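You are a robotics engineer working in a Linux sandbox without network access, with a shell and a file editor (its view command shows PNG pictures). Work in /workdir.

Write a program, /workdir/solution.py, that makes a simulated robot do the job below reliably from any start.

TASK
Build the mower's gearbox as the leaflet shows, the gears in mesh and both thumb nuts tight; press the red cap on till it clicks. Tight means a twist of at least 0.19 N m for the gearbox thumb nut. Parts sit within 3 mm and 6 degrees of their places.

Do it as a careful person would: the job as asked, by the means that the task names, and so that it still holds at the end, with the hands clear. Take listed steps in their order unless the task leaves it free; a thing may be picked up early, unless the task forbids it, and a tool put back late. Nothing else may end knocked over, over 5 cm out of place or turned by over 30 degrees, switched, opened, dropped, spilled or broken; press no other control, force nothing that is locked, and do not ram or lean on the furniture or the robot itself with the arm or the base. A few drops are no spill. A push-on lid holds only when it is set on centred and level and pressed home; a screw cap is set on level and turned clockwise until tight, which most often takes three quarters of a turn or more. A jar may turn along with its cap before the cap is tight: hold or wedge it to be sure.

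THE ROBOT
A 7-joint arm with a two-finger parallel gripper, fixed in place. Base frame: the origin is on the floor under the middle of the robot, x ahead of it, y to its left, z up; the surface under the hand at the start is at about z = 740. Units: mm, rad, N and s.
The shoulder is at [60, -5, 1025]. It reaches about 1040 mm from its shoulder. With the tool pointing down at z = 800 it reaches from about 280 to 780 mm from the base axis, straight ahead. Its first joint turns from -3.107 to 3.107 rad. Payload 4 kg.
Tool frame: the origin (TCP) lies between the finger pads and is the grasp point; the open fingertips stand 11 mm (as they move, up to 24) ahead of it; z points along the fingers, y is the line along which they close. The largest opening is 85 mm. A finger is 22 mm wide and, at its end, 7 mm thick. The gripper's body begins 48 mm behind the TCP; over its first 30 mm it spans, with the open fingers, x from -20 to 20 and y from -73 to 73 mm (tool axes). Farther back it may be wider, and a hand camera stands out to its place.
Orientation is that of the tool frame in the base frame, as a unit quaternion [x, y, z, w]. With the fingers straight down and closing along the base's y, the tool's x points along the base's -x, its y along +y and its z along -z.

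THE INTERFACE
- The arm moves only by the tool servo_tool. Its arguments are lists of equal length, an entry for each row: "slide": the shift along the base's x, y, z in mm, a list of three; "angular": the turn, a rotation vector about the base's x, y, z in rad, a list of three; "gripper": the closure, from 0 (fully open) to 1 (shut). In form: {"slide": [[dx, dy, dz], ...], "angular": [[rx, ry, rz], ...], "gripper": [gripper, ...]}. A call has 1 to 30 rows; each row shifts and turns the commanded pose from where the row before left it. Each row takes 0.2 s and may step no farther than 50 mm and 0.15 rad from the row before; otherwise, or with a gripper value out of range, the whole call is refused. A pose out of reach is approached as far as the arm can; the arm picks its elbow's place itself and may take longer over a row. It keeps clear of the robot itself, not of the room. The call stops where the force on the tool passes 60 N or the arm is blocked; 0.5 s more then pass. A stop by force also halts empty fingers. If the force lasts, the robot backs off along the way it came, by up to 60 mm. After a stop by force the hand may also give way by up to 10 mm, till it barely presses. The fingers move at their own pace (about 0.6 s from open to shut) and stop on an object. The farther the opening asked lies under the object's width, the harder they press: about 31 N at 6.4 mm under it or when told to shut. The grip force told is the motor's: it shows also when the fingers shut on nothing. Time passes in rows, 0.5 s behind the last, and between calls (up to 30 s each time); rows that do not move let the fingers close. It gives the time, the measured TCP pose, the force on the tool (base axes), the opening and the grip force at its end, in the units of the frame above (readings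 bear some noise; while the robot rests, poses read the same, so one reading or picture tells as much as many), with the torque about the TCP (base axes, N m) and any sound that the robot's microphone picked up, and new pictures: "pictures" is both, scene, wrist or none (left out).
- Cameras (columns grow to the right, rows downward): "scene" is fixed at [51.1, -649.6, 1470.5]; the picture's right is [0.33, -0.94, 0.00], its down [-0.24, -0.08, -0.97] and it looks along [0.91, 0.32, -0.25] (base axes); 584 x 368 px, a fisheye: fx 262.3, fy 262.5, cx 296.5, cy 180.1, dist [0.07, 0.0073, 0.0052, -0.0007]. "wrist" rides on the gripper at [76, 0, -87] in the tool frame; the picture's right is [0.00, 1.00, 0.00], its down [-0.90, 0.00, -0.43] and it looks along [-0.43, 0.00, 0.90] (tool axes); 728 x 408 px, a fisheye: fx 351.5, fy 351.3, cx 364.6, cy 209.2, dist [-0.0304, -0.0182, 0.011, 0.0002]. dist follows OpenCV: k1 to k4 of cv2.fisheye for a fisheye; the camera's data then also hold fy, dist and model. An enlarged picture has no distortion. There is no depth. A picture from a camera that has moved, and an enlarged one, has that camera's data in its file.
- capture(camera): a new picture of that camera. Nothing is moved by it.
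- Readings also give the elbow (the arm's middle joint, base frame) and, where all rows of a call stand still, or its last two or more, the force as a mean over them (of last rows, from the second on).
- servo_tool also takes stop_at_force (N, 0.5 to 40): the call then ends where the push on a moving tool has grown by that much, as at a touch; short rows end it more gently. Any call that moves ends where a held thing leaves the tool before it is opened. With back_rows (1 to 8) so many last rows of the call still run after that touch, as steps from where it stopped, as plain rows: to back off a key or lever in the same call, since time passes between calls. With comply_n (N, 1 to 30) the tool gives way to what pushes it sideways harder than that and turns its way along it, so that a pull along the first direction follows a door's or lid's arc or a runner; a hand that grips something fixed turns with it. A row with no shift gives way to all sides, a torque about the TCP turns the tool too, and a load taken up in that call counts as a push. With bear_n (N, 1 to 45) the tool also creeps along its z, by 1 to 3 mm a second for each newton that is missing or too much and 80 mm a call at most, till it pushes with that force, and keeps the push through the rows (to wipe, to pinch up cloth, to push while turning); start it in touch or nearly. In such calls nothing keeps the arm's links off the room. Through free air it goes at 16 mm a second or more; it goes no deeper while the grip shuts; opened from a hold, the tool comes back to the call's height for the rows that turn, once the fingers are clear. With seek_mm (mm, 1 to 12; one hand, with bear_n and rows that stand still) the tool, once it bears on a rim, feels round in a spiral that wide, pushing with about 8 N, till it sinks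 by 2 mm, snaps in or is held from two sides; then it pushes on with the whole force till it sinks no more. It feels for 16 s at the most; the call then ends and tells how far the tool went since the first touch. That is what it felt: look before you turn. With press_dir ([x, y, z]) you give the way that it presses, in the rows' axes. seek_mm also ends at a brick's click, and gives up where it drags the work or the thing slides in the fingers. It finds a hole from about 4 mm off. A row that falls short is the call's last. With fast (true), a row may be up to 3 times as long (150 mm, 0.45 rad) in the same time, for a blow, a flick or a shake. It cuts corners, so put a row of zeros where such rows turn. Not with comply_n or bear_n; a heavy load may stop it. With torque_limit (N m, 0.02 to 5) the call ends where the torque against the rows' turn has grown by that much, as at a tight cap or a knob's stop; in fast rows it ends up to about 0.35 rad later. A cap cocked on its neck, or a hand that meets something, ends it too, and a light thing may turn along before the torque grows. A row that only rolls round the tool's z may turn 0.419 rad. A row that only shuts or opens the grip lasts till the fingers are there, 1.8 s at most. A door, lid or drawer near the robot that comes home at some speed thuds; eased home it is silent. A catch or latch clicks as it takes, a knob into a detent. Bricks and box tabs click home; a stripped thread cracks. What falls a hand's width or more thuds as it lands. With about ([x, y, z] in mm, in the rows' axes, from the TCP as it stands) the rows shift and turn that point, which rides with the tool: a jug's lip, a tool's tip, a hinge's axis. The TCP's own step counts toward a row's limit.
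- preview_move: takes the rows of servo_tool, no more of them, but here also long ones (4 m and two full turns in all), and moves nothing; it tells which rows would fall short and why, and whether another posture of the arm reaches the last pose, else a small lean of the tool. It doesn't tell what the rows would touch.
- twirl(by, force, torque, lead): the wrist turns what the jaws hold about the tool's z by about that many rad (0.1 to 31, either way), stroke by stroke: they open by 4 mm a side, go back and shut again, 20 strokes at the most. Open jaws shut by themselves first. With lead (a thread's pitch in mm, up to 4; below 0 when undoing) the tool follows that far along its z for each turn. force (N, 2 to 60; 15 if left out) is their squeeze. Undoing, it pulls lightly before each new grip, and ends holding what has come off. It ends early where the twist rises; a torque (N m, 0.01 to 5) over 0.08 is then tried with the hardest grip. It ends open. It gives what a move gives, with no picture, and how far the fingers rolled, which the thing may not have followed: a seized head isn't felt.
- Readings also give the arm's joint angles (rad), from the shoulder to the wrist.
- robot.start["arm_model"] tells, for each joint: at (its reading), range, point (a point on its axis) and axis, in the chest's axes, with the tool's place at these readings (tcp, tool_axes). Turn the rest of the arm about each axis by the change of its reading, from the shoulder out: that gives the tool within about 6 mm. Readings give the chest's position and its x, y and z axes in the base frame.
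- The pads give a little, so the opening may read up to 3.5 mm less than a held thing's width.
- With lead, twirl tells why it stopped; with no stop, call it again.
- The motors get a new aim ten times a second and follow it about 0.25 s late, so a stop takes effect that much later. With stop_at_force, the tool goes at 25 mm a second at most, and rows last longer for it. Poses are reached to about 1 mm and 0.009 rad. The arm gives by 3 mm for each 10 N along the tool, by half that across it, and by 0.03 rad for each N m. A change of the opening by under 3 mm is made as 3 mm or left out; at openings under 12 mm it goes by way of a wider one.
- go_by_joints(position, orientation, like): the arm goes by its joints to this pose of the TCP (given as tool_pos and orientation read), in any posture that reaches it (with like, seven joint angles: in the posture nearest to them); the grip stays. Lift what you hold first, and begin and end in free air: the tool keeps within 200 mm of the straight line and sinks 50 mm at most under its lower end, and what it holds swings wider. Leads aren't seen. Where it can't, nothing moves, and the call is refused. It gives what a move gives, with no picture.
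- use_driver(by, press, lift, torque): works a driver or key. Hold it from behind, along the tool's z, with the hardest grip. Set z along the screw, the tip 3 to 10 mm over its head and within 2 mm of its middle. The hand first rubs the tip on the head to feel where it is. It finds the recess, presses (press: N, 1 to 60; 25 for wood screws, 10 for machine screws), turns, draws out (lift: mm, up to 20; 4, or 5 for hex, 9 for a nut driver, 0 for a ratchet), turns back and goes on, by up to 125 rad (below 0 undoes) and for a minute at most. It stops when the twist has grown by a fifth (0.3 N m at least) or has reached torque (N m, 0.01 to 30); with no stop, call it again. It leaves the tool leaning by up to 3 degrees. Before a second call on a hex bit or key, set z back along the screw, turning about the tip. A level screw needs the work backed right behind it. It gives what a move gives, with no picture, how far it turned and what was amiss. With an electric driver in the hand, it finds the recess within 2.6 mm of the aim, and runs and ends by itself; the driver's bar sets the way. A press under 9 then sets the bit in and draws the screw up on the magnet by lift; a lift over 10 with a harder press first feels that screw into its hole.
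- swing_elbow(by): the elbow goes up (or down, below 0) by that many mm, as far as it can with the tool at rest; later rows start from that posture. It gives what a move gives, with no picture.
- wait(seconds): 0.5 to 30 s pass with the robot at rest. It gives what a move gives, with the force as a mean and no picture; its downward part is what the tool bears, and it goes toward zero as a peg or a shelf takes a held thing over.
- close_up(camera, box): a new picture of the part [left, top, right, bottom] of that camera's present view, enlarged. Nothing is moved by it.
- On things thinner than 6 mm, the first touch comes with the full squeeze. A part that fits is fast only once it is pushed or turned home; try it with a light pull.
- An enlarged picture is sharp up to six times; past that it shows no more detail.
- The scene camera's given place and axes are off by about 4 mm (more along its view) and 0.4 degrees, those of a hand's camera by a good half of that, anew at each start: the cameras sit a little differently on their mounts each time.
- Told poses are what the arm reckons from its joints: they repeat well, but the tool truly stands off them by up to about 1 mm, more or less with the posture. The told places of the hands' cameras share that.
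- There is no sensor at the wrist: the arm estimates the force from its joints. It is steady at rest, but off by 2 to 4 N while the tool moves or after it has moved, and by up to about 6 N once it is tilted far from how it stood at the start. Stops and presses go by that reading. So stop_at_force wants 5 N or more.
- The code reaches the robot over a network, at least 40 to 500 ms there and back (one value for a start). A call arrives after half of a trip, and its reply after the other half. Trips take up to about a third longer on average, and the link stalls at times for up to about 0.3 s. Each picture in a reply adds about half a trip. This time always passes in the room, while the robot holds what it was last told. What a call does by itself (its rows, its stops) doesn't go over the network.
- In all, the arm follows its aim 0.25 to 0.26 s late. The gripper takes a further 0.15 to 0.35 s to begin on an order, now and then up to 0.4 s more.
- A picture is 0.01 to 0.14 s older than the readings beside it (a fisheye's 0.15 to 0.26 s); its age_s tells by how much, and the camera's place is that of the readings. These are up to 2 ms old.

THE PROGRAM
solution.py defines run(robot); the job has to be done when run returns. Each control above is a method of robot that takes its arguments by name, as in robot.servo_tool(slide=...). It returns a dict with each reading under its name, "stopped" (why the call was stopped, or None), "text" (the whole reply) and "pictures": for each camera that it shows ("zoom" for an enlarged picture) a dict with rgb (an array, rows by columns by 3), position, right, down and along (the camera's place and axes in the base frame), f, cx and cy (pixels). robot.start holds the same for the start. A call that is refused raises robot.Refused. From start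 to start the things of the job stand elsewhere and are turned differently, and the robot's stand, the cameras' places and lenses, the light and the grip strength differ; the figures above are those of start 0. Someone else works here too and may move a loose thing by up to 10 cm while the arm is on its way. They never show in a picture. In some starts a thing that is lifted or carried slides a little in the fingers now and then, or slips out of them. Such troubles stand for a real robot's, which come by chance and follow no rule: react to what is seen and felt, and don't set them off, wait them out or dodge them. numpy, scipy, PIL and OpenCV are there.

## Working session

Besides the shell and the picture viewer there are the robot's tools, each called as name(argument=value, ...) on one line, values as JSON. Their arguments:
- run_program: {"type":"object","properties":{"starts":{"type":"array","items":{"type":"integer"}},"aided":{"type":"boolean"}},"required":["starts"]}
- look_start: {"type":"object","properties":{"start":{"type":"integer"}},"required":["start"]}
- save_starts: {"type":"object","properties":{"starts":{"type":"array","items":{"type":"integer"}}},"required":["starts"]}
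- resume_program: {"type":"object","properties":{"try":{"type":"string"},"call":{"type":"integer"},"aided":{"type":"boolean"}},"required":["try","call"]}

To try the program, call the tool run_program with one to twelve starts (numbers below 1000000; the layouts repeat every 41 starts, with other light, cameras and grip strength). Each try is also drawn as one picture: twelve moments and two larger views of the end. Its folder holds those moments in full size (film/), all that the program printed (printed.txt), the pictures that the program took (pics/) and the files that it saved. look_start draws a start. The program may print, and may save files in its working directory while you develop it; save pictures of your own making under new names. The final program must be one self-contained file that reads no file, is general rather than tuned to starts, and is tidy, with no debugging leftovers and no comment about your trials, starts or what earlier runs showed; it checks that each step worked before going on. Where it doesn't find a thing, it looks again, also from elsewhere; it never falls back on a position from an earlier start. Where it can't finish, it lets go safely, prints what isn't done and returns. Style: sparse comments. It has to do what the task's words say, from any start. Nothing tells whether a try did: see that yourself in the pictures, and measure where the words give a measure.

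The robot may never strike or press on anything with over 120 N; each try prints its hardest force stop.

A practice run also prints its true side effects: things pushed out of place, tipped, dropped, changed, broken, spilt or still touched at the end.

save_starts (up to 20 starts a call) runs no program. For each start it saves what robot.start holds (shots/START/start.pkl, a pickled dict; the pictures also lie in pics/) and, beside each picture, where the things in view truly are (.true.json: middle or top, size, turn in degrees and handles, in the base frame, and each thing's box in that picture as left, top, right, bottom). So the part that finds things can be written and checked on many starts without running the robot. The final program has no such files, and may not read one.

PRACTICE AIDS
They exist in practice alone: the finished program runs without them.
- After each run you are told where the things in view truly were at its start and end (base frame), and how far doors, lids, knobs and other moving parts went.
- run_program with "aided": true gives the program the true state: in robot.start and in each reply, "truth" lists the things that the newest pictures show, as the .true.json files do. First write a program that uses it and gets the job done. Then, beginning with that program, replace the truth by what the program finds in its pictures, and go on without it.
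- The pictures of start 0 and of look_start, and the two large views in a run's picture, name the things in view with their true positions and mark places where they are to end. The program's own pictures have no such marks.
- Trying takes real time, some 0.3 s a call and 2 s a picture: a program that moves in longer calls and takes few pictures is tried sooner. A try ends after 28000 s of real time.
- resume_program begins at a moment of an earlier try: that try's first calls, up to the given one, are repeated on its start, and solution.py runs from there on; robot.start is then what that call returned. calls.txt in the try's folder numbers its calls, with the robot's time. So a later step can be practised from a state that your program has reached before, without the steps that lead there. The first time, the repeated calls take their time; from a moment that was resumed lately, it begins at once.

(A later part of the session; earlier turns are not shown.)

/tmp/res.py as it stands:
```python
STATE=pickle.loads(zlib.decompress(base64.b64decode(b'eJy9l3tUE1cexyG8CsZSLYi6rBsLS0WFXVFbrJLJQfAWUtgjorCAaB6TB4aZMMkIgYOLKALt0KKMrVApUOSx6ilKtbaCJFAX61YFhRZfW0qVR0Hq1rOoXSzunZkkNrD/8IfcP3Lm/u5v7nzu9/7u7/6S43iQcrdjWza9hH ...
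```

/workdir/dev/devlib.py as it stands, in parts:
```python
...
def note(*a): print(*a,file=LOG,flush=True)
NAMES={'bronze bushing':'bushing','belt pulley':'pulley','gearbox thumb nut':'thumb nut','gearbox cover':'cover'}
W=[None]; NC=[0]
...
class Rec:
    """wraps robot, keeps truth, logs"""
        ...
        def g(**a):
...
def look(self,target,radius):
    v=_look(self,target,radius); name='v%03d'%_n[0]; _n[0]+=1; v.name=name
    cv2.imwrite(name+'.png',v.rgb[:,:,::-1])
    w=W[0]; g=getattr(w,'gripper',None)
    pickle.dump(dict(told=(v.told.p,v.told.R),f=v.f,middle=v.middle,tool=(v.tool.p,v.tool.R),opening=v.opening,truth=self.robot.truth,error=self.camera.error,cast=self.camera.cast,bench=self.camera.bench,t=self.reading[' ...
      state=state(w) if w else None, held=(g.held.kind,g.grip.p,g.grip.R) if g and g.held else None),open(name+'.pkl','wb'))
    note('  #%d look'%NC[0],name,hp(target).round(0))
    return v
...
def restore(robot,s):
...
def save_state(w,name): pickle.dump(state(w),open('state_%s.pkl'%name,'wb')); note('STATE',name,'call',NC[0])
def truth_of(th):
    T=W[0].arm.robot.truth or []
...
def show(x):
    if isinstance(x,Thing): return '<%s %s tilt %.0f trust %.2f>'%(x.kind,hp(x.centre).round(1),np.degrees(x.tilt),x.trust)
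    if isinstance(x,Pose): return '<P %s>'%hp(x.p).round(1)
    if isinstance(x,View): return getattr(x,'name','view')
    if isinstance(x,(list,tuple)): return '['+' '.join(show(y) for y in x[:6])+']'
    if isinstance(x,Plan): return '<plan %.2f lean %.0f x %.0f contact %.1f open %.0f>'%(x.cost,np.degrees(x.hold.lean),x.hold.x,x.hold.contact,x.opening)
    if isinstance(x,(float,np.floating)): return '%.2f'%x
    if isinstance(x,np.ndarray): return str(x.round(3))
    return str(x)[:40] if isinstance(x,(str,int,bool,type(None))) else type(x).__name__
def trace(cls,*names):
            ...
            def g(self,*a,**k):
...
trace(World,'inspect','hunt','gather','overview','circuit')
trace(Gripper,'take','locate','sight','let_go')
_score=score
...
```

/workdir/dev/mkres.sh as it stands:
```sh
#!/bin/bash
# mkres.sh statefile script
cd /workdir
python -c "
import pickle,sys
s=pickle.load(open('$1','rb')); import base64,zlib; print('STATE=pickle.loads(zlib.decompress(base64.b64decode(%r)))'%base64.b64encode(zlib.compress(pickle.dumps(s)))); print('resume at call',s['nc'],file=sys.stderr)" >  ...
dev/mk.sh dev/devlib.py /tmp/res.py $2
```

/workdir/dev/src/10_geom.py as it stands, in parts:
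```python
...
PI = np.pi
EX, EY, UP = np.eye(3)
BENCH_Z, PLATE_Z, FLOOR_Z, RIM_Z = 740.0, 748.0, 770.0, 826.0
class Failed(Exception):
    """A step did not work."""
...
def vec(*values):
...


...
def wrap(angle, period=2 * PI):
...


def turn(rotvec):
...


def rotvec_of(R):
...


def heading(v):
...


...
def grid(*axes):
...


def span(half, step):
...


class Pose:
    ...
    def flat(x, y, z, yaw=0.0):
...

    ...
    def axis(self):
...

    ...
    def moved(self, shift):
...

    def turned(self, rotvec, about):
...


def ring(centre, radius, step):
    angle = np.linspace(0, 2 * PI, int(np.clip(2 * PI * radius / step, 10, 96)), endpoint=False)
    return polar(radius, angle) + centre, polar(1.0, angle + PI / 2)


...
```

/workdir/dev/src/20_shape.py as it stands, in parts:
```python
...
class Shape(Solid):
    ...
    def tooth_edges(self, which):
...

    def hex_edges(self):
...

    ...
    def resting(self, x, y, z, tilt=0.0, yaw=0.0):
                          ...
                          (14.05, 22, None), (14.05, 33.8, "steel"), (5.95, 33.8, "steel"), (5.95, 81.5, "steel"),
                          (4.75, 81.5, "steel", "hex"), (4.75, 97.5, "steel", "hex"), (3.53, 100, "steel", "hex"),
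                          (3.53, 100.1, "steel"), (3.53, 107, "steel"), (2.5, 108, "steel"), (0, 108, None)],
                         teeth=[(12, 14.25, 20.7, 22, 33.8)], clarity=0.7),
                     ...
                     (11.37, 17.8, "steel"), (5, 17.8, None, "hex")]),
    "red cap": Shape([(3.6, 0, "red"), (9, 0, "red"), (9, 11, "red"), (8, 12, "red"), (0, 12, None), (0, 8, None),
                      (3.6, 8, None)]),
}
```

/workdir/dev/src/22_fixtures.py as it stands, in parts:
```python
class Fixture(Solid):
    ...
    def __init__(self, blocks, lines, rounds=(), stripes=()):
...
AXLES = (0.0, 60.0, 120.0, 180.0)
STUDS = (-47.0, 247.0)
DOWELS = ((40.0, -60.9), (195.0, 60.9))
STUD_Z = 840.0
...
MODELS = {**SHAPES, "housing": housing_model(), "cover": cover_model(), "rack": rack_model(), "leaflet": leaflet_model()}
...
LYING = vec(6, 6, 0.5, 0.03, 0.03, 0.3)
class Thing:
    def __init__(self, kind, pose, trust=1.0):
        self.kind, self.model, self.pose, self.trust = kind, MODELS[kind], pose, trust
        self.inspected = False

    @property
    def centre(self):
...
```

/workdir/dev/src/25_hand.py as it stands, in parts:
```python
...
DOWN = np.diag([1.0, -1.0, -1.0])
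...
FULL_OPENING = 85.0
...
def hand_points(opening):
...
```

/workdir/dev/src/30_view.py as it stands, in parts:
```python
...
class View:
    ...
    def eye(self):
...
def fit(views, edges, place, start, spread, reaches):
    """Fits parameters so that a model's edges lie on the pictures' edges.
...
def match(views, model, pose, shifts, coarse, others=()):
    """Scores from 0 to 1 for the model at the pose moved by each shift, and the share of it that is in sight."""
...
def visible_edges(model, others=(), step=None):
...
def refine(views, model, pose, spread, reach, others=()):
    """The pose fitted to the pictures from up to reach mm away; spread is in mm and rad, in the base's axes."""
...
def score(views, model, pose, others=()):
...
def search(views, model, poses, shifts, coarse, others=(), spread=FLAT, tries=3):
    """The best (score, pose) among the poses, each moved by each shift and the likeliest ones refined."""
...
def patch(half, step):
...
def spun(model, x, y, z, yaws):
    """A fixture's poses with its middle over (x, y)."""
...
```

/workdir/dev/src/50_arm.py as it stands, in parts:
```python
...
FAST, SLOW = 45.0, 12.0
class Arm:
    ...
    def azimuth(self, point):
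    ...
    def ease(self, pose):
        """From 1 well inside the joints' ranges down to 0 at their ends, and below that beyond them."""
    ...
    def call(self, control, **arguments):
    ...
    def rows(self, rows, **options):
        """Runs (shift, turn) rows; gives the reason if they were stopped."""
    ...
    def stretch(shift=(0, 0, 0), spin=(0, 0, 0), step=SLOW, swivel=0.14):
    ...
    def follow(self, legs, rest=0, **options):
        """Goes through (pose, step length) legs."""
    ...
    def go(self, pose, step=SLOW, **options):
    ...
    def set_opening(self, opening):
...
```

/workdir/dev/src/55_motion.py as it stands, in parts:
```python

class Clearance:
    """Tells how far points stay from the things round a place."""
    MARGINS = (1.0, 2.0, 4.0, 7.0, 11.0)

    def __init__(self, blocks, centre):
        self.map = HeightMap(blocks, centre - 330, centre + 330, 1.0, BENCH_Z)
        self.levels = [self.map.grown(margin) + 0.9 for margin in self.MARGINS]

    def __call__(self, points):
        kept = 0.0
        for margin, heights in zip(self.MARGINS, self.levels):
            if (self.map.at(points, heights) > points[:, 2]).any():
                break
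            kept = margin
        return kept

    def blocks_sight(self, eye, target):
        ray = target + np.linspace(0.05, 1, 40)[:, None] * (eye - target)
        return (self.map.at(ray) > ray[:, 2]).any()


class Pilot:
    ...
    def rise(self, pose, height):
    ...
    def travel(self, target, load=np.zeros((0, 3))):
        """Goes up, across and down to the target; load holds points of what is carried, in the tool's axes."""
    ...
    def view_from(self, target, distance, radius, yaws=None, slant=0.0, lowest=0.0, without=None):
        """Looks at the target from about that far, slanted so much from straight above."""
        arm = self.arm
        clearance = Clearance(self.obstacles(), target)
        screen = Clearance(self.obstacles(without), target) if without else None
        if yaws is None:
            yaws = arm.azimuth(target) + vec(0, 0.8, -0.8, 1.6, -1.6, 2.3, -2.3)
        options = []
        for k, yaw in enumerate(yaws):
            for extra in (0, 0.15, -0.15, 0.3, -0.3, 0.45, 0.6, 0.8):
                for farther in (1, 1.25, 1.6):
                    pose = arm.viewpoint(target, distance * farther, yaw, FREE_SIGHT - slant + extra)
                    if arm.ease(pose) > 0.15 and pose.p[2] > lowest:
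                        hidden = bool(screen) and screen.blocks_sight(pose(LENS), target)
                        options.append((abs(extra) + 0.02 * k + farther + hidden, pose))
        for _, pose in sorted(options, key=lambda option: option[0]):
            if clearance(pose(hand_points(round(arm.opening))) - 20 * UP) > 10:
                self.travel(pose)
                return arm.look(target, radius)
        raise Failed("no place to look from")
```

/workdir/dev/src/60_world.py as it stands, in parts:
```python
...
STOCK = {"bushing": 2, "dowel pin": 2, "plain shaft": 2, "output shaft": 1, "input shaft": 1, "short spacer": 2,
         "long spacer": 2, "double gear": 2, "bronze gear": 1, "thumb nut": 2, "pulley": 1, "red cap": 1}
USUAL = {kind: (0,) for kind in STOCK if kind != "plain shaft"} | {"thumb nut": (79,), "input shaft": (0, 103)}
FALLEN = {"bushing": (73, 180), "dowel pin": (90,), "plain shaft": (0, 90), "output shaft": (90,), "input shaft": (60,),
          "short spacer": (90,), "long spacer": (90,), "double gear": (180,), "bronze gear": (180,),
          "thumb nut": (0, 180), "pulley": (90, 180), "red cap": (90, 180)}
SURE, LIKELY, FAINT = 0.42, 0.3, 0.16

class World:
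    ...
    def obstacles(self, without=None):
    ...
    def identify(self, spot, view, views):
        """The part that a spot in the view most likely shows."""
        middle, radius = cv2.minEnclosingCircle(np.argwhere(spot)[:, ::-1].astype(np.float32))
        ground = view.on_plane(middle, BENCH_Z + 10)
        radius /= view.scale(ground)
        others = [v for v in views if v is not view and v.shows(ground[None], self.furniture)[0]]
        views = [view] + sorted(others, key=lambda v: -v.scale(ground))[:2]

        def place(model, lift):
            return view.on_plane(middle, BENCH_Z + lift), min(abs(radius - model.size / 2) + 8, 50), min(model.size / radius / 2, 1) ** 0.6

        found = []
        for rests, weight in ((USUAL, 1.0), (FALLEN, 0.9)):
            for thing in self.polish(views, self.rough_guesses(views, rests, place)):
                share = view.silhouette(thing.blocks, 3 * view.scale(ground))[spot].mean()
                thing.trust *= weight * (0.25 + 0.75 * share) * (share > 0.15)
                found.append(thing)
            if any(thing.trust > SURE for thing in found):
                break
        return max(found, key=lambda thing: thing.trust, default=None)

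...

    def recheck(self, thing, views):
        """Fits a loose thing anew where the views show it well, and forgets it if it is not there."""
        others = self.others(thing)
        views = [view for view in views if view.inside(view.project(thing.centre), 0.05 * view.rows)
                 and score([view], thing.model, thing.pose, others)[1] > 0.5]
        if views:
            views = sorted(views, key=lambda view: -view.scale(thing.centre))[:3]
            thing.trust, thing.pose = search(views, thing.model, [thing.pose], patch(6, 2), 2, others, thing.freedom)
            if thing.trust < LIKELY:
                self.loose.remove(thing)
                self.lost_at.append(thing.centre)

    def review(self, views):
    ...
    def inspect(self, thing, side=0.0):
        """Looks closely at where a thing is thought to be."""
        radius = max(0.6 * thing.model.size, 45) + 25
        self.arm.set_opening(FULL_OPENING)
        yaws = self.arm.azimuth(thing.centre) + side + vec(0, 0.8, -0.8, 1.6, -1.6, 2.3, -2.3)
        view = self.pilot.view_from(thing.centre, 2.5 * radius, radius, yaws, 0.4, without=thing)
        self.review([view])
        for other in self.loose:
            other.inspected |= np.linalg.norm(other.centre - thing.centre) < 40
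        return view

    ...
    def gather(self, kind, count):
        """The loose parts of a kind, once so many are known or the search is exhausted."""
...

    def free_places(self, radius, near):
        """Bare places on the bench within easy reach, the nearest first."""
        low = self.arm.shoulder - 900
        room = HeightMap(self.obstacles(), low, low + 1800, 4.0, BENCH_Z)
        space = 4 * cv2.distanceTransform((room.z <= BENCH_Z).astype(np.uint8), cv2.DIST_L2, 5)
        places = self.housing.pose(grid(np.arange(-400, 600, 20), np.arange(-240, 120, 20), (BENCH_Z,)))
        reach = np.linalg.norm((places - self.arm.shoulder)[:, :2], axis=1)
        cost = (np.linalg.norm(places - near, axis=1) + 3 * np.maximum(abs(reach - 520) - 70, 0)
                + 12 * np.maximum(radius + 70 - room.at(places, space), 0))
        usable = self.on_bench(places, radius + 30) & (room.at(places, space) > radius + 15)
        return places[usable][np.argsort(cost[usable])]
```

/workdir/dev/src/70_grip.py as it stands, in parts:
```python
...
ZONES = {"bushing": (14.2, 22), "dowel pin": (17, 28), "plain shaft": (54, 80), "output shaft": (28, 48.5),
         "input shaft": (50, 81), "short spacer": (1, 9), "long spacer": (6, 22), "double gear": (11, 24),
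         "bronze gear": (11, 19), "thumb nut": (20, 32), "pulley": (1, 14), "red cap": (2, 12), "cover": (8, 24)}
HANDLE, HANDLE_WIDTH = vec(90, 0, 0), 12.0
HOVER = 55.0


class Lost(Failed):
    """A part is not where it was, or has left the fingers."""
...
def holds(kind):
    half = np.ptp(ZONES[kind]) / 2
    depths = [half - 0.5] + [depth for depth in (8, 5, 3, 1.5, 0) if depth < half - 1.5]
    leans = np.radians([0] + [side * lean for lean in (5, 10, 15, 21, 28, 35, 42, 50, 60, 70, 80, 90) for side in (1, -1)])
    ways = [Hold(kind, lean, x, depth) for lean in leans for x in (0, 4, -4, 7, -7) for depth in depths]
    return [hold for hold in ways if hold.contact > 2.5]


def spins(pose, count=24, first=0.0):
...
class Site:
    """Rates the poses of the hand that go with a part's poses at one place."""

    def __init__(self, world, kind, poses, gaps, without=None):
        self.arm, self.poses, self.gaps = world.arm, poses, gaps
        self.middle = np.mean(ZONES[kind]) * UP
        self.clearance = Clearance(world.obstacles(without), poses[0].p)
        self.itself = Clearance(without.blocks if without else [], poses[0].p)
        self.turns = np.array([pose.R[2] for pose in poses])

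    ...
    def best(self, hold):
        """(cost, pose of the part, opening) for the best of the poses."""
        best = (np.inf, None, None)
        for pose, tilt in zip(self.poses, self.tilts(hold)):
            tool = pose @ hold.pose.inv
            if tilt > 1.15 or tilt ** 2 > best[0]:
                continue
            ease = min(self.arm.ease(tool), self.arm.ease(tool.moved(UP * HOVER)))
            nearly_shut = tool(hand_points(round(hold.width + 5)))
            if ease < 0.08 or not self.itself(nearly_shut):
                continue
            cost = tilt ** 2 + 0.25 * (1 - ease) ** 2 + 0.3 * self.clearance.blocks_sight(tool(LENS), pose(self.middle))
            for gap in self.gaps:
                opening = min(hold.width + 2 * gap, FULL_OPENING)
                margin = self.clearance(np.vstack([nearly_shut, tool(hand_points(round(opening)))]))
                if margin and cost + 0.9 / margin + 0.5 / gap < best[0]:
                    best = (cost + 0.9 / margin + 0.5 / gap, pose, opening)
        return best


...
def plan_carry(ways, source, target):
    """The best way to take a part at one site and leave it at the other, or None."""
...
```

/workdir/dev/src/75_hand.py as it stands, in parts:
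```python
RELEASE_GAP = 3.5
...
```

```bash
cd /workdir; python - <<'E'
import re
def sub(f,a,b,n=1):
    s=open(f).read(); assert s.count(a)>=1,(f,a); open(f,'w').write(s.replace(a,b) if n==0 else s.replace(a,b,n))
f='dev/src/20_shape.py'
sub(f,'''(4.75, 97.5, "steel", "hex"), (3.53, 100, "steel", "hex"),
                          (3.53, 100.1, "steel")''','''(4.75, 96.6, "steel", "hex"), (3.53, 99, "steel", "hex"),
                          (3.53, 99.1, "steel")''')
sub(f,'''[(3.6, 0, "red"), (9, 0, "red"), (9, 11, "red"), (8, 12, "red"), (0, 12, None), (0, 8, None),
                      (3.6, 8, None)]''','''[(3.6, 0, "red"), (9.9, 0, "red"), (9.9, 9, "red"), (9.5, 9, "red"), (9.5, 12.5, "red"),
                      (0, 12.5, None), (0, 9, None), (3.6, 9, None)]''')
f='dev/src/22_fixtures.py'
sub(f,"        self.inspected = False\n","        self.inspected = False\n        self.misses = []\n")
f='dev/src/60_world.py'
sub(f,'''        for rests, weight in ((USUAL, 1.0), (FALLEN, 0.9)):
''','''        for rests, weight in ((USUAL, 1.0), (FALLEN, 0.9)):
            rests = {kind: tilts for kind, tilts in rests.items() if sum(t.kind == kind for t in self.fixed) < STOCK[kind]}
''')
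sub(f,'''    def free_places(self, radius, near):
        """Bare places on the bench within easy reach, the nearest first."""''','''    def free_places(self, radius, near):
        """A few bare places on the bench within easy reach, the nearest first."""''')
sub(f,'''        return places[usable][np.argsort(cost[usable])]''','''        chosen = []
        for place in places[usable][np.argsort(cost[usable])]:
            if len(chosen) < 4 and all(np.linalg.norm(place - other) > 70 for other in chosen):
                chosen.append(place)
        return chosen''')
f='dev/src/70_grip.py'
sub(f,'''    leans = np.radians([0] + [side * lean for lean in (5, 10, 15, 21, 28, 35, 42, 50, 60, 70, 80, 90) for side in (1, -1)])''',
'''    leans = np.radians([0] + [side * lean for lean in (5, 10, 15, 21, 28, 35, 42, *range(50, 150, 10)) for side in (1, -1)])''')
sub(f,'''    def __init__(self, world, kind, poses, gaps, without=None):
        self.arm, self.poses, self.gaps = world.arm, poses, gaps
        self.middle = np.mean(ZONES[kind]) * UP
        self.clearance = Clearance(world.obstacles(without), poses[0].p)
        self.itself = Clearance(without.blocks if without else [], poses[0].p)
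''','''    def __init__(self, world, thing, poses, gaps=(RELEASE_GAP,), misses=()):
        self.arm, self.poses, self.gaps, self.misses = world.arm, poses, gaps, misses
        self.middle = np.mean(ZONES[thing.kind]) * UP
        self.clearance = Clearance(world.obstacles(thing), poses[0].p)
        self.itself = Clearance(thing.blocks if thing.kind == "cover" else [poses[0](b) for b in thing.model.blocks], poses[0].p)
''')
sub(f,'''            for gap in self.gaps:
''','''            cost += sum(np.linalg.norm(rotvec_of(tool.R @ R.T)) < 0.6 for R in self.misses)
            for gap in self.gaps:
''')
sub(f,'HOVER = 55.0\n','HOVER, RELEASE_GAP = 55.0, 3.5\n')
E
grep -n "itself" dev/src/70_grip.py
```

```text
49:        self.itself = Clearance(thing.blocks if thing.kind == "cover" else [poses[0](b) for b in thing.model.blocks], poses[0].p)
64:            if ease < 0.08 or not self.itself(nearly_shut):
```

```bash
cd /workdir; python - <<'E'
def sub(f,a,b,n=1):
    s=open(f).read(); assert s.count(a)>=1,(f,a); open(f,'w').write(s.replace(a,b) if n==0 else s.replace(a,b,n))
f='dev/src/70_grip.py'
sub(f,'''    def __init__(self, world, thing, poses, gaps=(RELEASE_GAP,), misses=()):
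        self.arm, self.poses, self.gaps, self.misses = world.arm, poses, gaps, misses
''','''    def __init__(self, world, thing, poses, taking=False):
        self.arm, self.poses = world.arm, poses
        self.gaps, self.misses = ((8, 4), thing.misses) if taking else ((RELEASE_GAP,), ())
''')
sub(f,'''Clearance(thing.blocks if thing.kind == "cover" else [poses[0](b) for b in thing.model.blocks], poses[0].p)''','''Clearance(thing.blocks if taking else [], poses[0].p)''')
E
cat > dev/src/75_hand.py <<'E'

class Gripper:
    """Takes parts, keeps track of them between the fingers, and lets them go."""

    def __init__(self, world):
        self.world, self.arm, self.pilot = world, world.arm, world.pilot
        self.held = self.grip = self.width = None
        self.middles = []

    @property
    def middle(self):
        """Where the camera sees the middle between the fingers, in the tool's axes."""
        return EY * np.median(self.middles or [0.0])

    @property
    def carried(self):
        return self.arm.pose @ self.grip

    @property
    def foot(self):
        """The point on the held part's bottom that lies under the fingers, in its own axes."""
        return HANDLE * (self.held.kind == "cover")

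    @property
    def height(self):
        return self.carried(self.foot)[2]

    def check_held(self):
        if self.arm.opening < self.width - 2.5:
            self.world.lost_at.append(self.carried.p)
            kind, self.held = self.held.kind, None
            raise Lost(f"the {kind} slipped out of the fingers")

    def move(self, pose, step=SLOW, **options):
        """Brings the held part to a pose."""
        stopped = self.arm.go(pose @ self.grip.inv, step, **options)
        self.check_held()
        return stopped

    def carry(self, pose):
        try:
            self.pilot.travel(pose @ self.grip.inv, self.grip(np.vstack(self.held.model.blocks)))
        finally:
            self.check_held()

    def locate(self, thing, views):
        others = self.world.others(thing)
        value, pose = search(views, thing.model, [thing.pose], patch(4, 1), 1.5, others, thing.freedom)
        if value < FAINT * 1.3:
            self.world.forget(thing)
            raise Lost(f"the {thing.kind} is no longer where it was")
        thing.pose = pose

    def take(self, thing, plan):
        arm, hold = self.arm, plan.hold
        axes = thing.pose.inv @ plan.start
        radius = min(0.5 * thing.model.size + 22, 100)

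        def grasp():
            return thing.pose @ axes @ hold.pose.moved(self.middle).inv

        thing.misses.append(grasp().R)
        self.pilot.travel(grasp().moved(UP * HOVER))
        arm.set_opening(plan.opening)
        views = [arm.look(thing.centre, radius)]
        self.locate(thing, views)
        arm.go(grasp().moved(UP * (HOVER - 8)))
        if arm.go(grasp(), 5.0, stop_at_force=8) and arm.pose.p[2] > grasp().p[2] + 2.5:
            raise Lost(f"the fingers met something on their way to the {thing.kind}")
        views.append(arm.look(thing.centre, radius))
        self.locate(thing, views[1:])
        freedom = np.maximum(thing.freedom, (0, 0, 0.5, 0, 0, 0))
        thing.pose = refine(views, thing.model, thing.pose, freedom, 1, self.world.others(thing))
        if np.linalg.norm(grasp().p - arm.pose.p) > 0.9:
            arm.go(grasp(), 2.0, stop_at_force=8)
        seen = arm.pose.inv @ thing.pose @ axes
        arm.set_opening(hold.width - 8)
        if not -4.5 < arm.opening - hold.width < 1.5:
            arm.set_opening(plan.opening)
            raise Lost(f"the fingers did not close on the {thing.kind} as they should")
        R = turn(EY * np.arctan2(-seen.axis[0], -seen.axis[2])) @ DOWN
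        zone = UP * np.mean(ZONES[thing.kind])
        self.grip = Pose(seen(zone) * (1, 0, 1) + self.middle - R @ zone, R)
        if thing.kind == "cover":
            self.grip = self.grip @ axes.inv
        self.world.loose.remove(thing)
        self.held, self.width, thing.misses = thing, arm.opening, []
        self.move(self.carried.moved(UP * 25), 6.0)

    def sight(self, view):
        """Finds how the part sits between the fingers now; it may have slid down or swung."""
        model, tool, grip = self.held.model, view.tool, self.grip
        pivot = grip(self.foot + UP * np.mean(ZONES[self.held.kind]))
        others = self.world.fixed
        sideways = 0.5 if self.middles else 2.0
        steps = grid(span(1, 0.5), span(sideways, 0.5), np.arange(-1, 14, 0.5))
        shifts = steps[:, :2] @ tool.R[:, :2].T - steps[:, 2:] * UP
        unlikely = 0.04 * abs(steps[:, 0]) + 0.01 * abs(steps[:, 2])
        options = []
        for swing in (0, 0.04, -0.04, 0.09, -0.09, 0.16, -0.16, 0.25, -0.25):
            values = match([view], model, tool @ grip.turned(EY * swing, pivot), shifts, 1.0, others)[0]
            values = values - unlikely - 0.3 * abs(swing)
            options.append((values.max(), swing, shifts[values.argmax()] @ tool.R))
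        _, swing, shift = max(options, key=lambda option: option[0])

        def place(x):
            return tool @ grip.turned(x[3:], pivot).moved(x[:3])

        x, _ = fit([view], visible_edges(model, others), place, np.r_[shift, EY * swing],
                   (0.7, 0.5, 0.7, 0.004, 0.02, 0.004), (4, 3, 2, 2))
        self.grip = tool.inv @ place(x)
        self.held.pose = place(x)
        self.middles.append(pivot[1] + x[1])
        return x, score([view], model, place(x), others)[0]

    def look_at_held(self):
        model = self.held.model
        self.sight(self.arm.look(self.carried(self.foot + UP * model.centre[2]), min(model.size / 2 + 15, 100)))

    def release(self):
        thing, self.held = self.held, None
        thing.pose = self.carried
        self.arm.set_opening(self.width + 2 + 2 * RELEASE_GAP)
        return thing

    def back_off(self):
        self.arm.follow([(pose, 8.0) for pose in self.pilot.rise(self.arm.pose, self.arm.pose.p[2] + 70)])
E
cat > dev/src/78_fetch.py <<'E'

class Porter:
    """Fetches parts, and puts them down on the bench to take them in a better hold or to get them out of the way."""

    def __init__(self, world, gripper):
        self.world, self.arm, self.gripper = world, world.arm, gripper

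    def choose(self, kind):
        """A loose part of the kind, just seen from close by, and that view."""
        for _ in range(6):
            known = self.world.gather(kind, 1)
            if not known:
                break
            thing = min(known, key=lambda t: (len(t.misses) // 2, t.trust < SURE, t.tilt > 0.2,
                                              np.linalg.norm(t.centre - self.arm.pose.p)))
            view = self.world.inspect(thing)
            if thing in self.world.loose:
                return thing, view
        raise Failed(f"no {kind} was found")

    def source(self, thing, view):
        if thing.kind == "double gear":
            poses = spins(thing.pose, 12, phase([view], thing, thing.model.tooth_edges(1), 12)[0] + PI / 12)
        else:
            poses = spins(thing.pose, 24, heading(thing.pose.R[2]) * (thing.freedom is LYING))
        return Site(self.world, thing, poses, taking=True)

    def resting_sites(self, thing):
        """Sites on the bench for a part: upright, or else on its side if it is upside down now."""
        places = self.world.free_places(thing.model.size / 2, thing.centre)
        for place in places:
            yield Site(self.world, thing, spins(Pose(place)))
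        for place in places if thing.tilt > 2.5 and thing.kind in ON_ITS_SIDE else ():
            poses = [thing.model.resting(*place, np.radians(ON_ITS_SIDE[thing.kind]), yaw) for yaw in np.arange(24) * PI / 12]
            yield Site(self.world, thing, [spun_pose for pose in poses for spun_pose in spins(pose, 2)])

    def put_down(self, pose):
        gripper = self.gripper
        gripper.carry(pose.moved(UP * 30))
        gripper.look_at_held()
        gripper.move(pose.moved(UP * 8), 5.0, stop_at_force=8)
        gripper.move(pose.moved(UP * -6), 1.2, stop_at_force=6)
        thing = gripper.release()
        thing.pose = pose
        self.world.loose.append(thing)
        gripper.back_off()

    def put_aside(self, thing, source):
        """Moves a part to a free place on the bench, if it can be taken."""
        for target in self.resting_sites(thing):
            plan = plan_carry(holds(thing.kind), source, target)
            if plan:
                self.gripper.take(thing, plan)
                self.put_down(plan.end)
                return True
        return False

    def clear(self, thing):
        """Gets a part out of the way; one that turns out not to be there counts as cleared."""
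        view = self.world.inspect(thing)
        return thing not in self.world.loose or self.put_aside(thing, self.source(thing, view))

    def make_room(self, point, spared):
        def distance(thing):
            return np.linalg.norm((thing.centre - point)[:2]) - thing.model.size / 2

        for thing in sorted(self.world.loose, key=distance):
            if thing is not spared and thing.kind in STOCK and distance(thing) < 100 and self.clear(thing):
                return True
        return False

    def uncover(self):
        """Stands up the parts that lie, since they may hide others."""
        for thing in list(self.world.loose):
            if thing in self.world.loose and thing.tilt > 0.2:
                self.world.lost_at.append(thing.centre)
                self.clear(thing)

    def fetch(self, kind, goal, most_lean):
        """Takes a part in a hold that suits the goal pose; gives the turn about its axis that it will have there."""
        if kind == "cover":
            return self.fetch_cover(goal, most_lean)
        ways = [hold for hold in holds(kind) if abs(hold.lean) <= most_lean and (most_lean or not hold.x)]
        for _ in range(5):
            thing, view = self.choose(kind)
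            source, target = self.source(thing, view), Site(self.world, thing, spins(goal))
            plan = plan_carry(ways, source, target)
            if plan:
                self.gripper.take(thing, plan)
                return plan.end.yaw - goal.yaw
            if all(target.best(hold)[1] is None for hold in ways):
                helped = self.make_room(goal.p, thing)
            else:
                helped = self.put_aside(thing, source) or self.make_room(thing.centre, thing)
            if not helped:
                thing.misses.append(np.eye(3))
        raise Failed(f"there is no way to take the {kind}")

    def fetch_cover(self, goal, most_lean):
        ways = [hold for hold in holds("cover") if abs(hold.lean) <= most_lean]
        handles = [Pose.flat(*HANDLE, side) for side in (PI / 2, -PI / 2)]
        for _ in range(3):
            cover, _ = self.choose("cover")
            plans = [plan_carry(ways, Site(self.world, cover, [cover.pose @ handle], taking=True),
                                Site(self.world, cover, [goal @ handle])) for handle in handles]
            if any(plans):
                self.gripper.take(cover, min(filter(None, plans), key=lambda plan: plan.cost))
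                return 0.0
            self.make_room(cover.pose(HANDLE), cover)
        raise Failed("there is no way to take the cover")

    def put_back(self):
        """Puts down what the hand holds, as it holds it."""
        thing, grip = self.gripper.held, self.gripper.grip
        thing.pose = self.gripper.carried
        places = self.world.free_places(thing.model.size / 2, thing.centre)
        poses = [pose for place in places for pose in spun(thing.model, *place, np.arange(12) * PI / 6)]
        clearance = Clearance(self.world.obstacles(), places[0]) if places else None
        for pose in sorted(poses, key=lambda pose: -round(min(self.arm.ease(pose @ grip.inv), 0.6), 1)):
            if self.arm.ease(pose @ grip.inv) > 0.05 and clearance((pose @ grip.inv)(hand_points(round(self.gripper.width + 9)))):
                return self.put_down(pose)
        raise Failed(f"there is no place for the {thing.kind}")
E
cat > dev/src/80_build.py <<'E'

# ---------------------------------------------------------------- the build

class Seat:
    """Where a part belongs in the housing's axes, the height at which it first meets something, and how far
    the hand may lean while it fits the part."""

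    def __init__(self, kind, u, v, z, mouth, lean=0.27):
        self.kind, self.place, self.z, self.mouth, self.lean = kind, vec(u, v, z), z, mouth, lean


SEATS = [Seat("bushing", AXLES[0], 0, 756, 770), Seat("bushing", AXLES[3], 0, 756, 770),
         Seat("dowel pin", *DOWELS[0], 815, 826, 0.75), Seat("dowel pin", *DOWELS[1], 815, 826, 0.75),
         Seat("plain shaft", AXLES[1], 0, 754, 770, 0.75), Seat("plain shaft", AXLES[2], 0, 754, 770, 0.75),
         Seat("output shaft", AXLES[3], 0, 756, 778, 0.5), Seat("input shaft", AXLES[0], 0, 756, 778, 0.75),
         Seat("short spacer", AXLES[1], 0, 770, 834), Seat("long spacer", AXLES[2], 0, 770, 834),
         Seat("double gear", AXLES[1], 0, 779, 834), Seat("double gear", AXLES[2], 0, 792, 834),
         Seat("bronze gear", AXLES[3], 0, 804.5, 836),
         Seat("long spacer", AXLES[1], 0, 803, 834), Seat("short spacer", AXLES[2], 0, 816, 834),
         Seat("cover", 0, 0, 826, 864, 0.5),
         Seat("thumb nut", STUDS[0], 0, 831, STUD_Z, 0), Seat("thumb nut", STUDS[1], 0, 831, STUD_Z, 0),
         Seat("pulley", AXLES[0], 0, 837.5, 864), Seat("red cap", AXLES[0], 0, 856, 864)]
HEX_SHAFTS = {"bronze gear": ("output shaft", 817.3), "pulley": ("input shaft", 847.0)}
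NUDGES = vec(0, 1, -1, 2, -2, 3) / 6
PITCH, TIGHT = 1.25, 0.33
TRIES = 7


class Builder:
    def __init__(self, world):
        self.world, self.arm, self.pilot = world, world.arm, world.pilot
        self.gripper = Gripper(world)
        self.porter = Porter(world, self.gripper)

    def pose_of(self, seat):
        return self.world.housing.pose @ Pose(seat.place)

    def angle_of(self, thing, lines, count):
        """The turn of a fitted part's teeth or flats, in the housing's axes."""
        others, views = self.world.others(thing), []
        self.arm.set_opening(FULL_OPENING)
        for side in (0, 1.2, -1.2):
            top = thing.pose(UP * lines[0][:, 2].max())
            views.append(self.pilot.view_from(top, 160, 32, self.arm.azimuth(top) + side + SIDES, 0.3))
            pose = refine(views, thing.model, thing.pose, vec(1, 1, 0.5, 0.003, 0.003, 1e-4), 1.5, others)
            angle, contrast = phase(views, Thing(thing.kind, pose), lines, count, others)
            if contrast > 0.15:
                break
        return angle + thing.pose.yaw - self.world.housing.pose.yaw

    def gates(self, seat):
        """What the part must be turned to on its way down: (its flats or teeth, their count, their angle, the
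        height at which they have engaged)."""
        model, gates = MODELS[seat.kind], []
        if seat.kind in HEX_SHAFTS:
            kind, z = HEX_SHAFTS[seat.kind]
            shaft = next(thing for thing in self.world.fixed if thing.kind == kind)
            gates.append((model.hex_edges(), 6, self.angle_of(shaft, shaft.model.hex_edges(), 6), z))
        if "gear" in seat.kind:
            mate = [thing for thing in self.world.fixed if thing.model.teeth][-1]
            pinion = wrap(self.angle_of(mate, mate.model.tooth_edges(-1), 12), PI / 6)
            gates.append((model.tooth_edges(0), 28, PI / 28 - pinion * 12 / 28, seat.z + 5))
        return gates

    def present(self, seat, spin):
        """Brings the held part over its seat; gives the seat's pose as the camera sees it from there, and that view."""
        gripper, housing, pose = self.gripper, self.world.housing, self.pose_of(seat)
        gripper.carry(raised(pose, max(seat.mouth + 15, RIM_Z + 6), spin))
        view = self.arm.look(gripper.carried(gripper.foot) - 25 * UP, 100)
        gripper.sight(view)
        others = self.world.others(housing) + [gripper.held]

        def place(x):
            return housing.pose.turned(UP * x[3], pose.p).moved(x[:3])

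        x, support = fit([view], visible_edges(housing.model, others, 2), place, np.zeros(4), (1.5, 1.5, 0.5, 0.002),
                         (10, 6, 4, 2, 2))
        return pose.moved(x[:3] * (1, 1, 0) * (support > 0.25)), view

    def lower(self, pose, z, force=12):
        self.gripper.move(raised(pose, z), 2.0, stop_at_force=force)

    def feel_for_mouth(self, pose):
        """Lets the part, which bears on a rim, feel round for its way in; gives the pose shifted to where it went."""
        self.arm.rows(self.arm.stretch() * 3, bear_n=8, seek_mm=3, press_dir=[0, 0, -1])
        self.gripper.check_held()
        return pose.moved((self.gripper.carried(self.gripper.foot) - pose(self.gripper.foot)) * (1, 1, 0))

    def engage(self, pose, period, z):
        """Lowers the part to z; where its teeth or flats catch, lifts it, turns it a little and tries again."""
        gripper = self.gripper
        for nudge in NUDGES * period:
            gripper.move(raised(pose, gripper.height, nudge), 2.0, stop_at_force=12)
            self.lower(raised(pose, z, nudge), z)
            if gripper.height < z + 1.3:
                return raised(pose, z, nudge)
            gripper.move(gripper.carried.moved(3 * UP), 2.0)
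        return None

    def insert(self, seat, spin, gates, feel):
        """One attempt to lower the held part onto its seat; tells whether it got there."""
        gripper = self.gripper
        base, view = self.present(seat, spin)
        aims = [angle - phase([view], gripper.held, lines, count)[0] for lines, count, angle, _ in gates]
        if gates:
            spin += wrap(aims[0] - spin, 2 * PI / gates[0][1])
        pose = raised(base, seat.mouth + 4, spin)
        gripper.move(pose, 5.0, stop_at_force=10)
        if seat.kind == "thumb nut":
            self.lower(pose, seat.z, 6)
            return gripper.height < seat.mouth + 1
        self.lower(pose, seat.mouth - 5)
        if gripper.height > seat.mouth - 3.5 and feel:
            pose = self.feel_for_mouth(pose)
        if gripper.height > seat.mouth - 3.5:
            return False
        for aim, (_, count, _, z) in zip(aims, gates):
            change = wrap(aim - pose.yaw + base.yaw, 2 * PI / count)
            pose = self.engage(raised(pose, z, change), 2 * PI / count, z)
            if pose is None:
                return False
        if seat.kind == "cover":
            self.lower(pose, 846)
        self.lower(pose, seat.z - 8)
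        if gripper.height > seat.z + 1.5 and feel:
            self.feel_for_mouth(pose)
        if gripper.height > seat.z + 1.5:
            gripper.look_at_held()
        return gripper.height < seat.z + 1.5

    def place(self, seat):
        gripper = self.gripper
        gates = self.gates(seat)
        spin = self.porter.fetch(seat.kind, self.pose_of(seat), seat.lean)
        for attempt in range(3):
            if self.insert(seat, spin, gates, feel=attempt > 0):
                if seat.kind == "thumb nut":
                    gripper.held = None
                    self.twirl(6)
                else:
                    gripper.release()
                gripper.back_off()
                return
            gripper.move(gripper.carried.moved(UP * (seat.mouth + 10 - gripper.height)), 3.0)
        raise Failed(f"the {seat.kind} did not go into its place")

    def find_at(self, seat, least, from_here=False):
        """The part, if it stands at or over its seat."""
        model, pose = MODELS[seat.kind], self.pose_of(seat)
        centre, radius = pose(model.centre), np.clip(0.5 * model.size + 15, 35, 170)
        shifts = grid(span(1, 0.5), span(1, 0.5), span(2, 1))
        freedom = vec(0.7, 0.7, 1.5, 0.005, 0.005, 0.002)
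        views = []
        for side in [None] * from_here + [0.0, 1.3, -1.3]:
            if side is None:
                views.append(self.arm.look(centre, radius))
            else:
                self.arm.set_opening(FULL_OPENING)
                views.append(self.pilot.view_from(centre, max(3 * radius, 170), radius, self.arm.azimuth(centre) + side + SIDES, 0.45))
            found = [search(views, model, [raised(pose, z)], shifts, 1.0, self.world.fixed, freedom)
                     for z in np.arange(seat.z, seat.mouth + 3, 4)]
            trust, best = max(found, key=lambda f: f[0] * (1.0 if f[1].p[2] < seat.z + 2.5 else 0.85))
            if trust > SURE or trust > least and best.p[2] < seat.z + 2.5 and (from_here or len(views) > 1):
                break
        return Thing(seat.kind, best, trust) if trust > least else None

    def twirl(self, by):
        return self.arm.call("twirl", by=by, force=20, torque=TIGHT, lead=PITCH)

    def tighten(self, seat, nut):
        """Turns the nut down until it sits on the cover and twice holds the torque."""
        arm, hold = self.arm, holds("thumb nut")[0]
        held_torque = 0
        for _ in range(8):
            height = nut.pose.p[2]
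            _, pose, _ = Site(self.world, nut, spins(raised(self.pose_of(seat), height))).best(hold)
            if pose is None:
                break
            tool = pose @ hold.pose.moved(self.gripper.middle).inv
            self.pilot.travel(tool.moved(UP * 40))
            arm.set_opening(hold.width + 13)
            if arm.go(tool, 4.0, stop_at_force=8):
                raise Failed("the fingers met something on their way to the thumb nut")
            held_torque = 0
            while held_torque < 2 and "torque" in (self.twirl(20) or ""):
                held_torque += 1
            self.gripper.back_off()
            nut = self.find_at(seat, FAINT, from_here=True)
            if not nut:
                self.world.lost_at.append(self.pose_of(seat).p)
                raise Lost("the thumb nut fell off its stud")
            if held_torque == 2 and nut.pose.p[2] < seat.z + 2.5:
                return
            if nut.pose.p[2] > max(height - 0.5, seat.mouth - 3):
                self.world.loose.append(nut)
                raise Failed("the thumb nut did not take its thread")
        raise Failed("the thumb nut did not get tight")

    def settle(self, seat, least, from_here=False):
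        """Checks that the part is in its place and finishes fitting it."""
        part = self.find_at(seat, least, from_here)
        if not part:
            return False
        if seat.kind == "thumb nut":
            self.tighten(seat, part)
        elif part.pose.p[2] > seat.z + 2.5:
            self.world.loose.append(part)
            return False
        part.pose = self.pose_of(seat)
        self.world.fixed.append(part)
        return True

    def recover(self):
        self.gripper.back_off()
        if self.gripper.held:
            self.porter.put_back()

    def install(self, seat):
        for attempt in range(TRIES):
            try:
                if attempt:
                    self.recover()
                    if self.settle(seat, LIKELY):
                        return
                self.place(seat)
                if self.settle(seat, FAINT, from_here=True):
                    return
                self.world.lost_at.append(self.pose_of(seat).p)
            except Failed as trouble:
                print(f"Trouble: {trouble}.")
        raise Failed(f"the {seat.kind} could not be fitted")
E
python - <<'E'
def sub(f,a,b,n=1):
    s=open(f).read(); assert s.count(a)>=1,(f,a); open(f,'w').write(s.replace(a,b) if n==0 else s.replace(a,b,n))
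f='/workdir/dev/src/60_world.py'
sub(f,'''                self.loose.remove(thing)
                self.lost_at.append(thing.centre)
''','''                self.forget(thing)
''')
sub(f,'''    def recheck(self''','''    def forget(self, thing):
        self.loose.remove(thing)
        self.lost_at.append(thing.centre)

    def recheck(self''')
sub(f,'''side + vec(0, 0.8, -0.8, 1.6, -1.6, 2.3, -2.3)''','''side + SIDES''')
sub(f,'SURE, LIKELY, FAINT','ON_ITS_SIDE = {"bushing": 73, "thumb nut": 79, "pulley": 90, "red cap": 90}\nSURE, LIKELY, FAINT')
f='/workdir/dev/src/55_motion.py'
sub(f,'''arm.azimuth(target) + vec(0, 0.8, -0.8, 1.6, -1.6, 2.3, -2.3)''','''arm.azimuth(target) + SIDES''')
sub(f,'''
class Clearance:''','''
SIDES = vec(0, 0.8, -0.8, 1.6, -1.6, 2.3, -2.3)


class Clearance:''')
f='/workdir/dev/src/10_geom.py'
sub(f,'''def ring(centre''','''def raised(pose, z, spin=0.0):
    """The upright pose brought to a height and turned about its axis."""
    return pose.moved(UP * (z - pose.p[2])) @ Pose.flat(0, 0, 0, spin)


def ring(centre''')
f='/workdir/dev/devlib.py'
s=open(f).read()
s=s[:s.index("trace(Gripper,'take'")]+'''trace(Gripper,'take','locate','release')
trace(Porter,'fetch','put_aside','make_room','clear','put_back','uncover')
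trace(Builder,'present','insert','engage','feel_for_mouth','find_at','settle','angle_of')
_sight=Gripper.sight
def sight(self,view):
    x,v=_sight(self,view); note('  sight',x[:3].round(1),np.degrees(x[3:]).round(1),'score %.2f'%v,show(self.held),truth_of(self.held)); return x,v
Gripper.sight=sight
_lower=Builder.lower
def lower(self,pose,z,*a,**k):
    _lower(self,pose,z,*a,**k); g=self.gripper; note('  @ lower to %.1f: height %.1f off'%(z,g.height),(g.carried(g.foot)-pose(g.foot))[:2].round(1),'rot',np.degrees(rotvec_of(g.carried.R@pose.R.T)).round(1))
Builder.lower=lower
_phase=phase
def phase(views,thing,lines,count,others=()):
    a,c=_phase(views,thing,lines,count,others); note('  phase',thing.kind,count,'%.1f contrast %.2f'%(np.degrees(a+thing.pose.yaw-W[0].housing.pose.yaw)%(360/count),c),truth_of(thing)); return a,c
_install=Builder.install
def install(self,seat):
    k=SEATS.index(seat); note('=====',k,seat.kind,'t',self.arm.reading['time']); _install(self,seat); save_state(self.world,'%02d'%(k+1))
Builder.install=install
_print=print
def print(*a,**k):
    _print(*a,**k)
    if 'file' not in k: note('PRINT',*a)
_binit=Builder.__init__
def binit(self,world): _binit(self,world); W[0]=world; world.gripper=self.gripper
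Builder.__init__=binit
def resume(robot):
    robot=Rec(robot); w=restore(robot,STATE); b=Builder(w); b.gripper.middles=list(STATE.get('middles',[])); return w,b
'''
s=s.replace("'gearbox cover':'cover'}","'gearbox cover':'cover','red shaft cap':'red cap','drilled block':'rack'}")
s=s.replace("    if isinstance(x,Plan)","    if isinstance(x,Seat): return x.kind\n    if isinstance(x,Plan)")
open(f,'w').write(s)
E
cat > dev/p5.py <<'E'
def run(robot):
    w,b=resume(robot); g=b.gripper; arm=w.arm; D=np.degrees
    for s in SEATS[17:19]: b.install(s)
    seat=SEATS[19]
    spin=b.porter.fetch(seat.kind,b.pose_of(seat),seat.lean)
    pose,v=b.present(seat,spin); pose=raised(pose,seat.mouth+4,spin)
    g.move(pose,5.0,stop_at_force=10)
    b.lower(pose,845,6); arm.look(g.carried.p,25)
    save_state(w,'cap')
    for f in (10,15,20,25):
        arm.rows(arm.stretch()*8,bear_n=f,press_dir=[0,0,-1]); note(g.height,{k:v for k,v in arm.reading.items() if k in('sound','stopped')},list(arm.reading)); arm.look(g.carried.p,25); note(truth_of(g.held))
    arm.shift(UP*6,2); g.release(); g.back_off(); b.find_at(seat,FAINT,True)
E
dev/mkres.sh runs/018_start24/state_20.pkl dev/p5.py
```

```text
2137 solution.pyresume at call 612
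```

resume_program(try="018_start24", call=612, aided=true)

```text
start 24: the program ran to its end; ended at 1860 s after 193 calls; force stops 0; side effects: none; picture: runs/019_start24/film.png
truly, at the start (base frame, mm): bronze bushing middle [420.0, 303.0, 751.0], turned 139.0 degrees; plain shaft middle [413.0, -369.0, 788.0], turned -82.0 degrees; dowel pin middle [214.0, -501.0, 754.0], turned 158.0 degrees; bronze bushing middle [622.0, 45.0, 751.0], turned -2.0 degrees; plain shaft middle [419.0, -412.0, 788.0], turned -82.0 degrees; dowel pin middle [306.0, -525.0, 754.0], turned -80.0 degrees; short spacer middle [582.0, -112.0, 744.0], turned -121.0 degrees; double gear middle [598.0, 239.0, 752.0], turned 60.0 degrees; long spacer middle [558.0, -10.0, 751.0], turned -57.0 degrees; long spacer middle [303.0, 45.0, 751.0], turned -163.0 degrees; double gear middle [396.0, 168.0, 752.0], turned -22.0 degrees; short spacer middle [357.0, 280.0, 744.0], turned -130.0 degrees; input shaft middle [507.0, -486.0, 794.0], turned 85.0 degrees; output shaft middle [273.0, -488.0, 780.0], turned -48.0 degrees; bronze gear middle [256.0, -406.0, 749.0], turned -3.0 degrees; gearbox cover middle [300.0, -170.0, 752.0], turned -90.0 degrees
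truly, at the end (base frame, mm): plain shaft middle [470.0, -190.0, 794.0], turned -171.0 degrees; dowel pin middle [531.0, -265.0, 829.0], turned 67.0 degrees; plain shaft middle [470.0, -130.0, 794.0], turned 145.0 degrees; dowel pin middle [409.0, -110.0, 829.0], turned 26.0 degrees; output shaft middle [470.0, -250.0, 796.0], turned -130.0 degrees; gearbox cover middle [470.0, -170.0, 838.0], turned -90.0 degrees; belt pulley middle [470.0, -70.0, 845.0], turned -123.0 degrees; gearbox thumb nut middle [470.0, -23.0, 847.0], turned -10.0 degrees; gearbox thumb nut middle [470.0, -317.0, 847.0], turned -12.0 degrees; red shaft cap middle [470.0, -70.0, 862.0], turned -148.0 degrees; gearbox leaflet middle [755.0, -211.0, 873.0], turned -84.0 degrees; drilled block middle [404.0, -458.0, 752.0], turned -82.0 degrees
Trouble: the thumb nut is no longer where it was.
```

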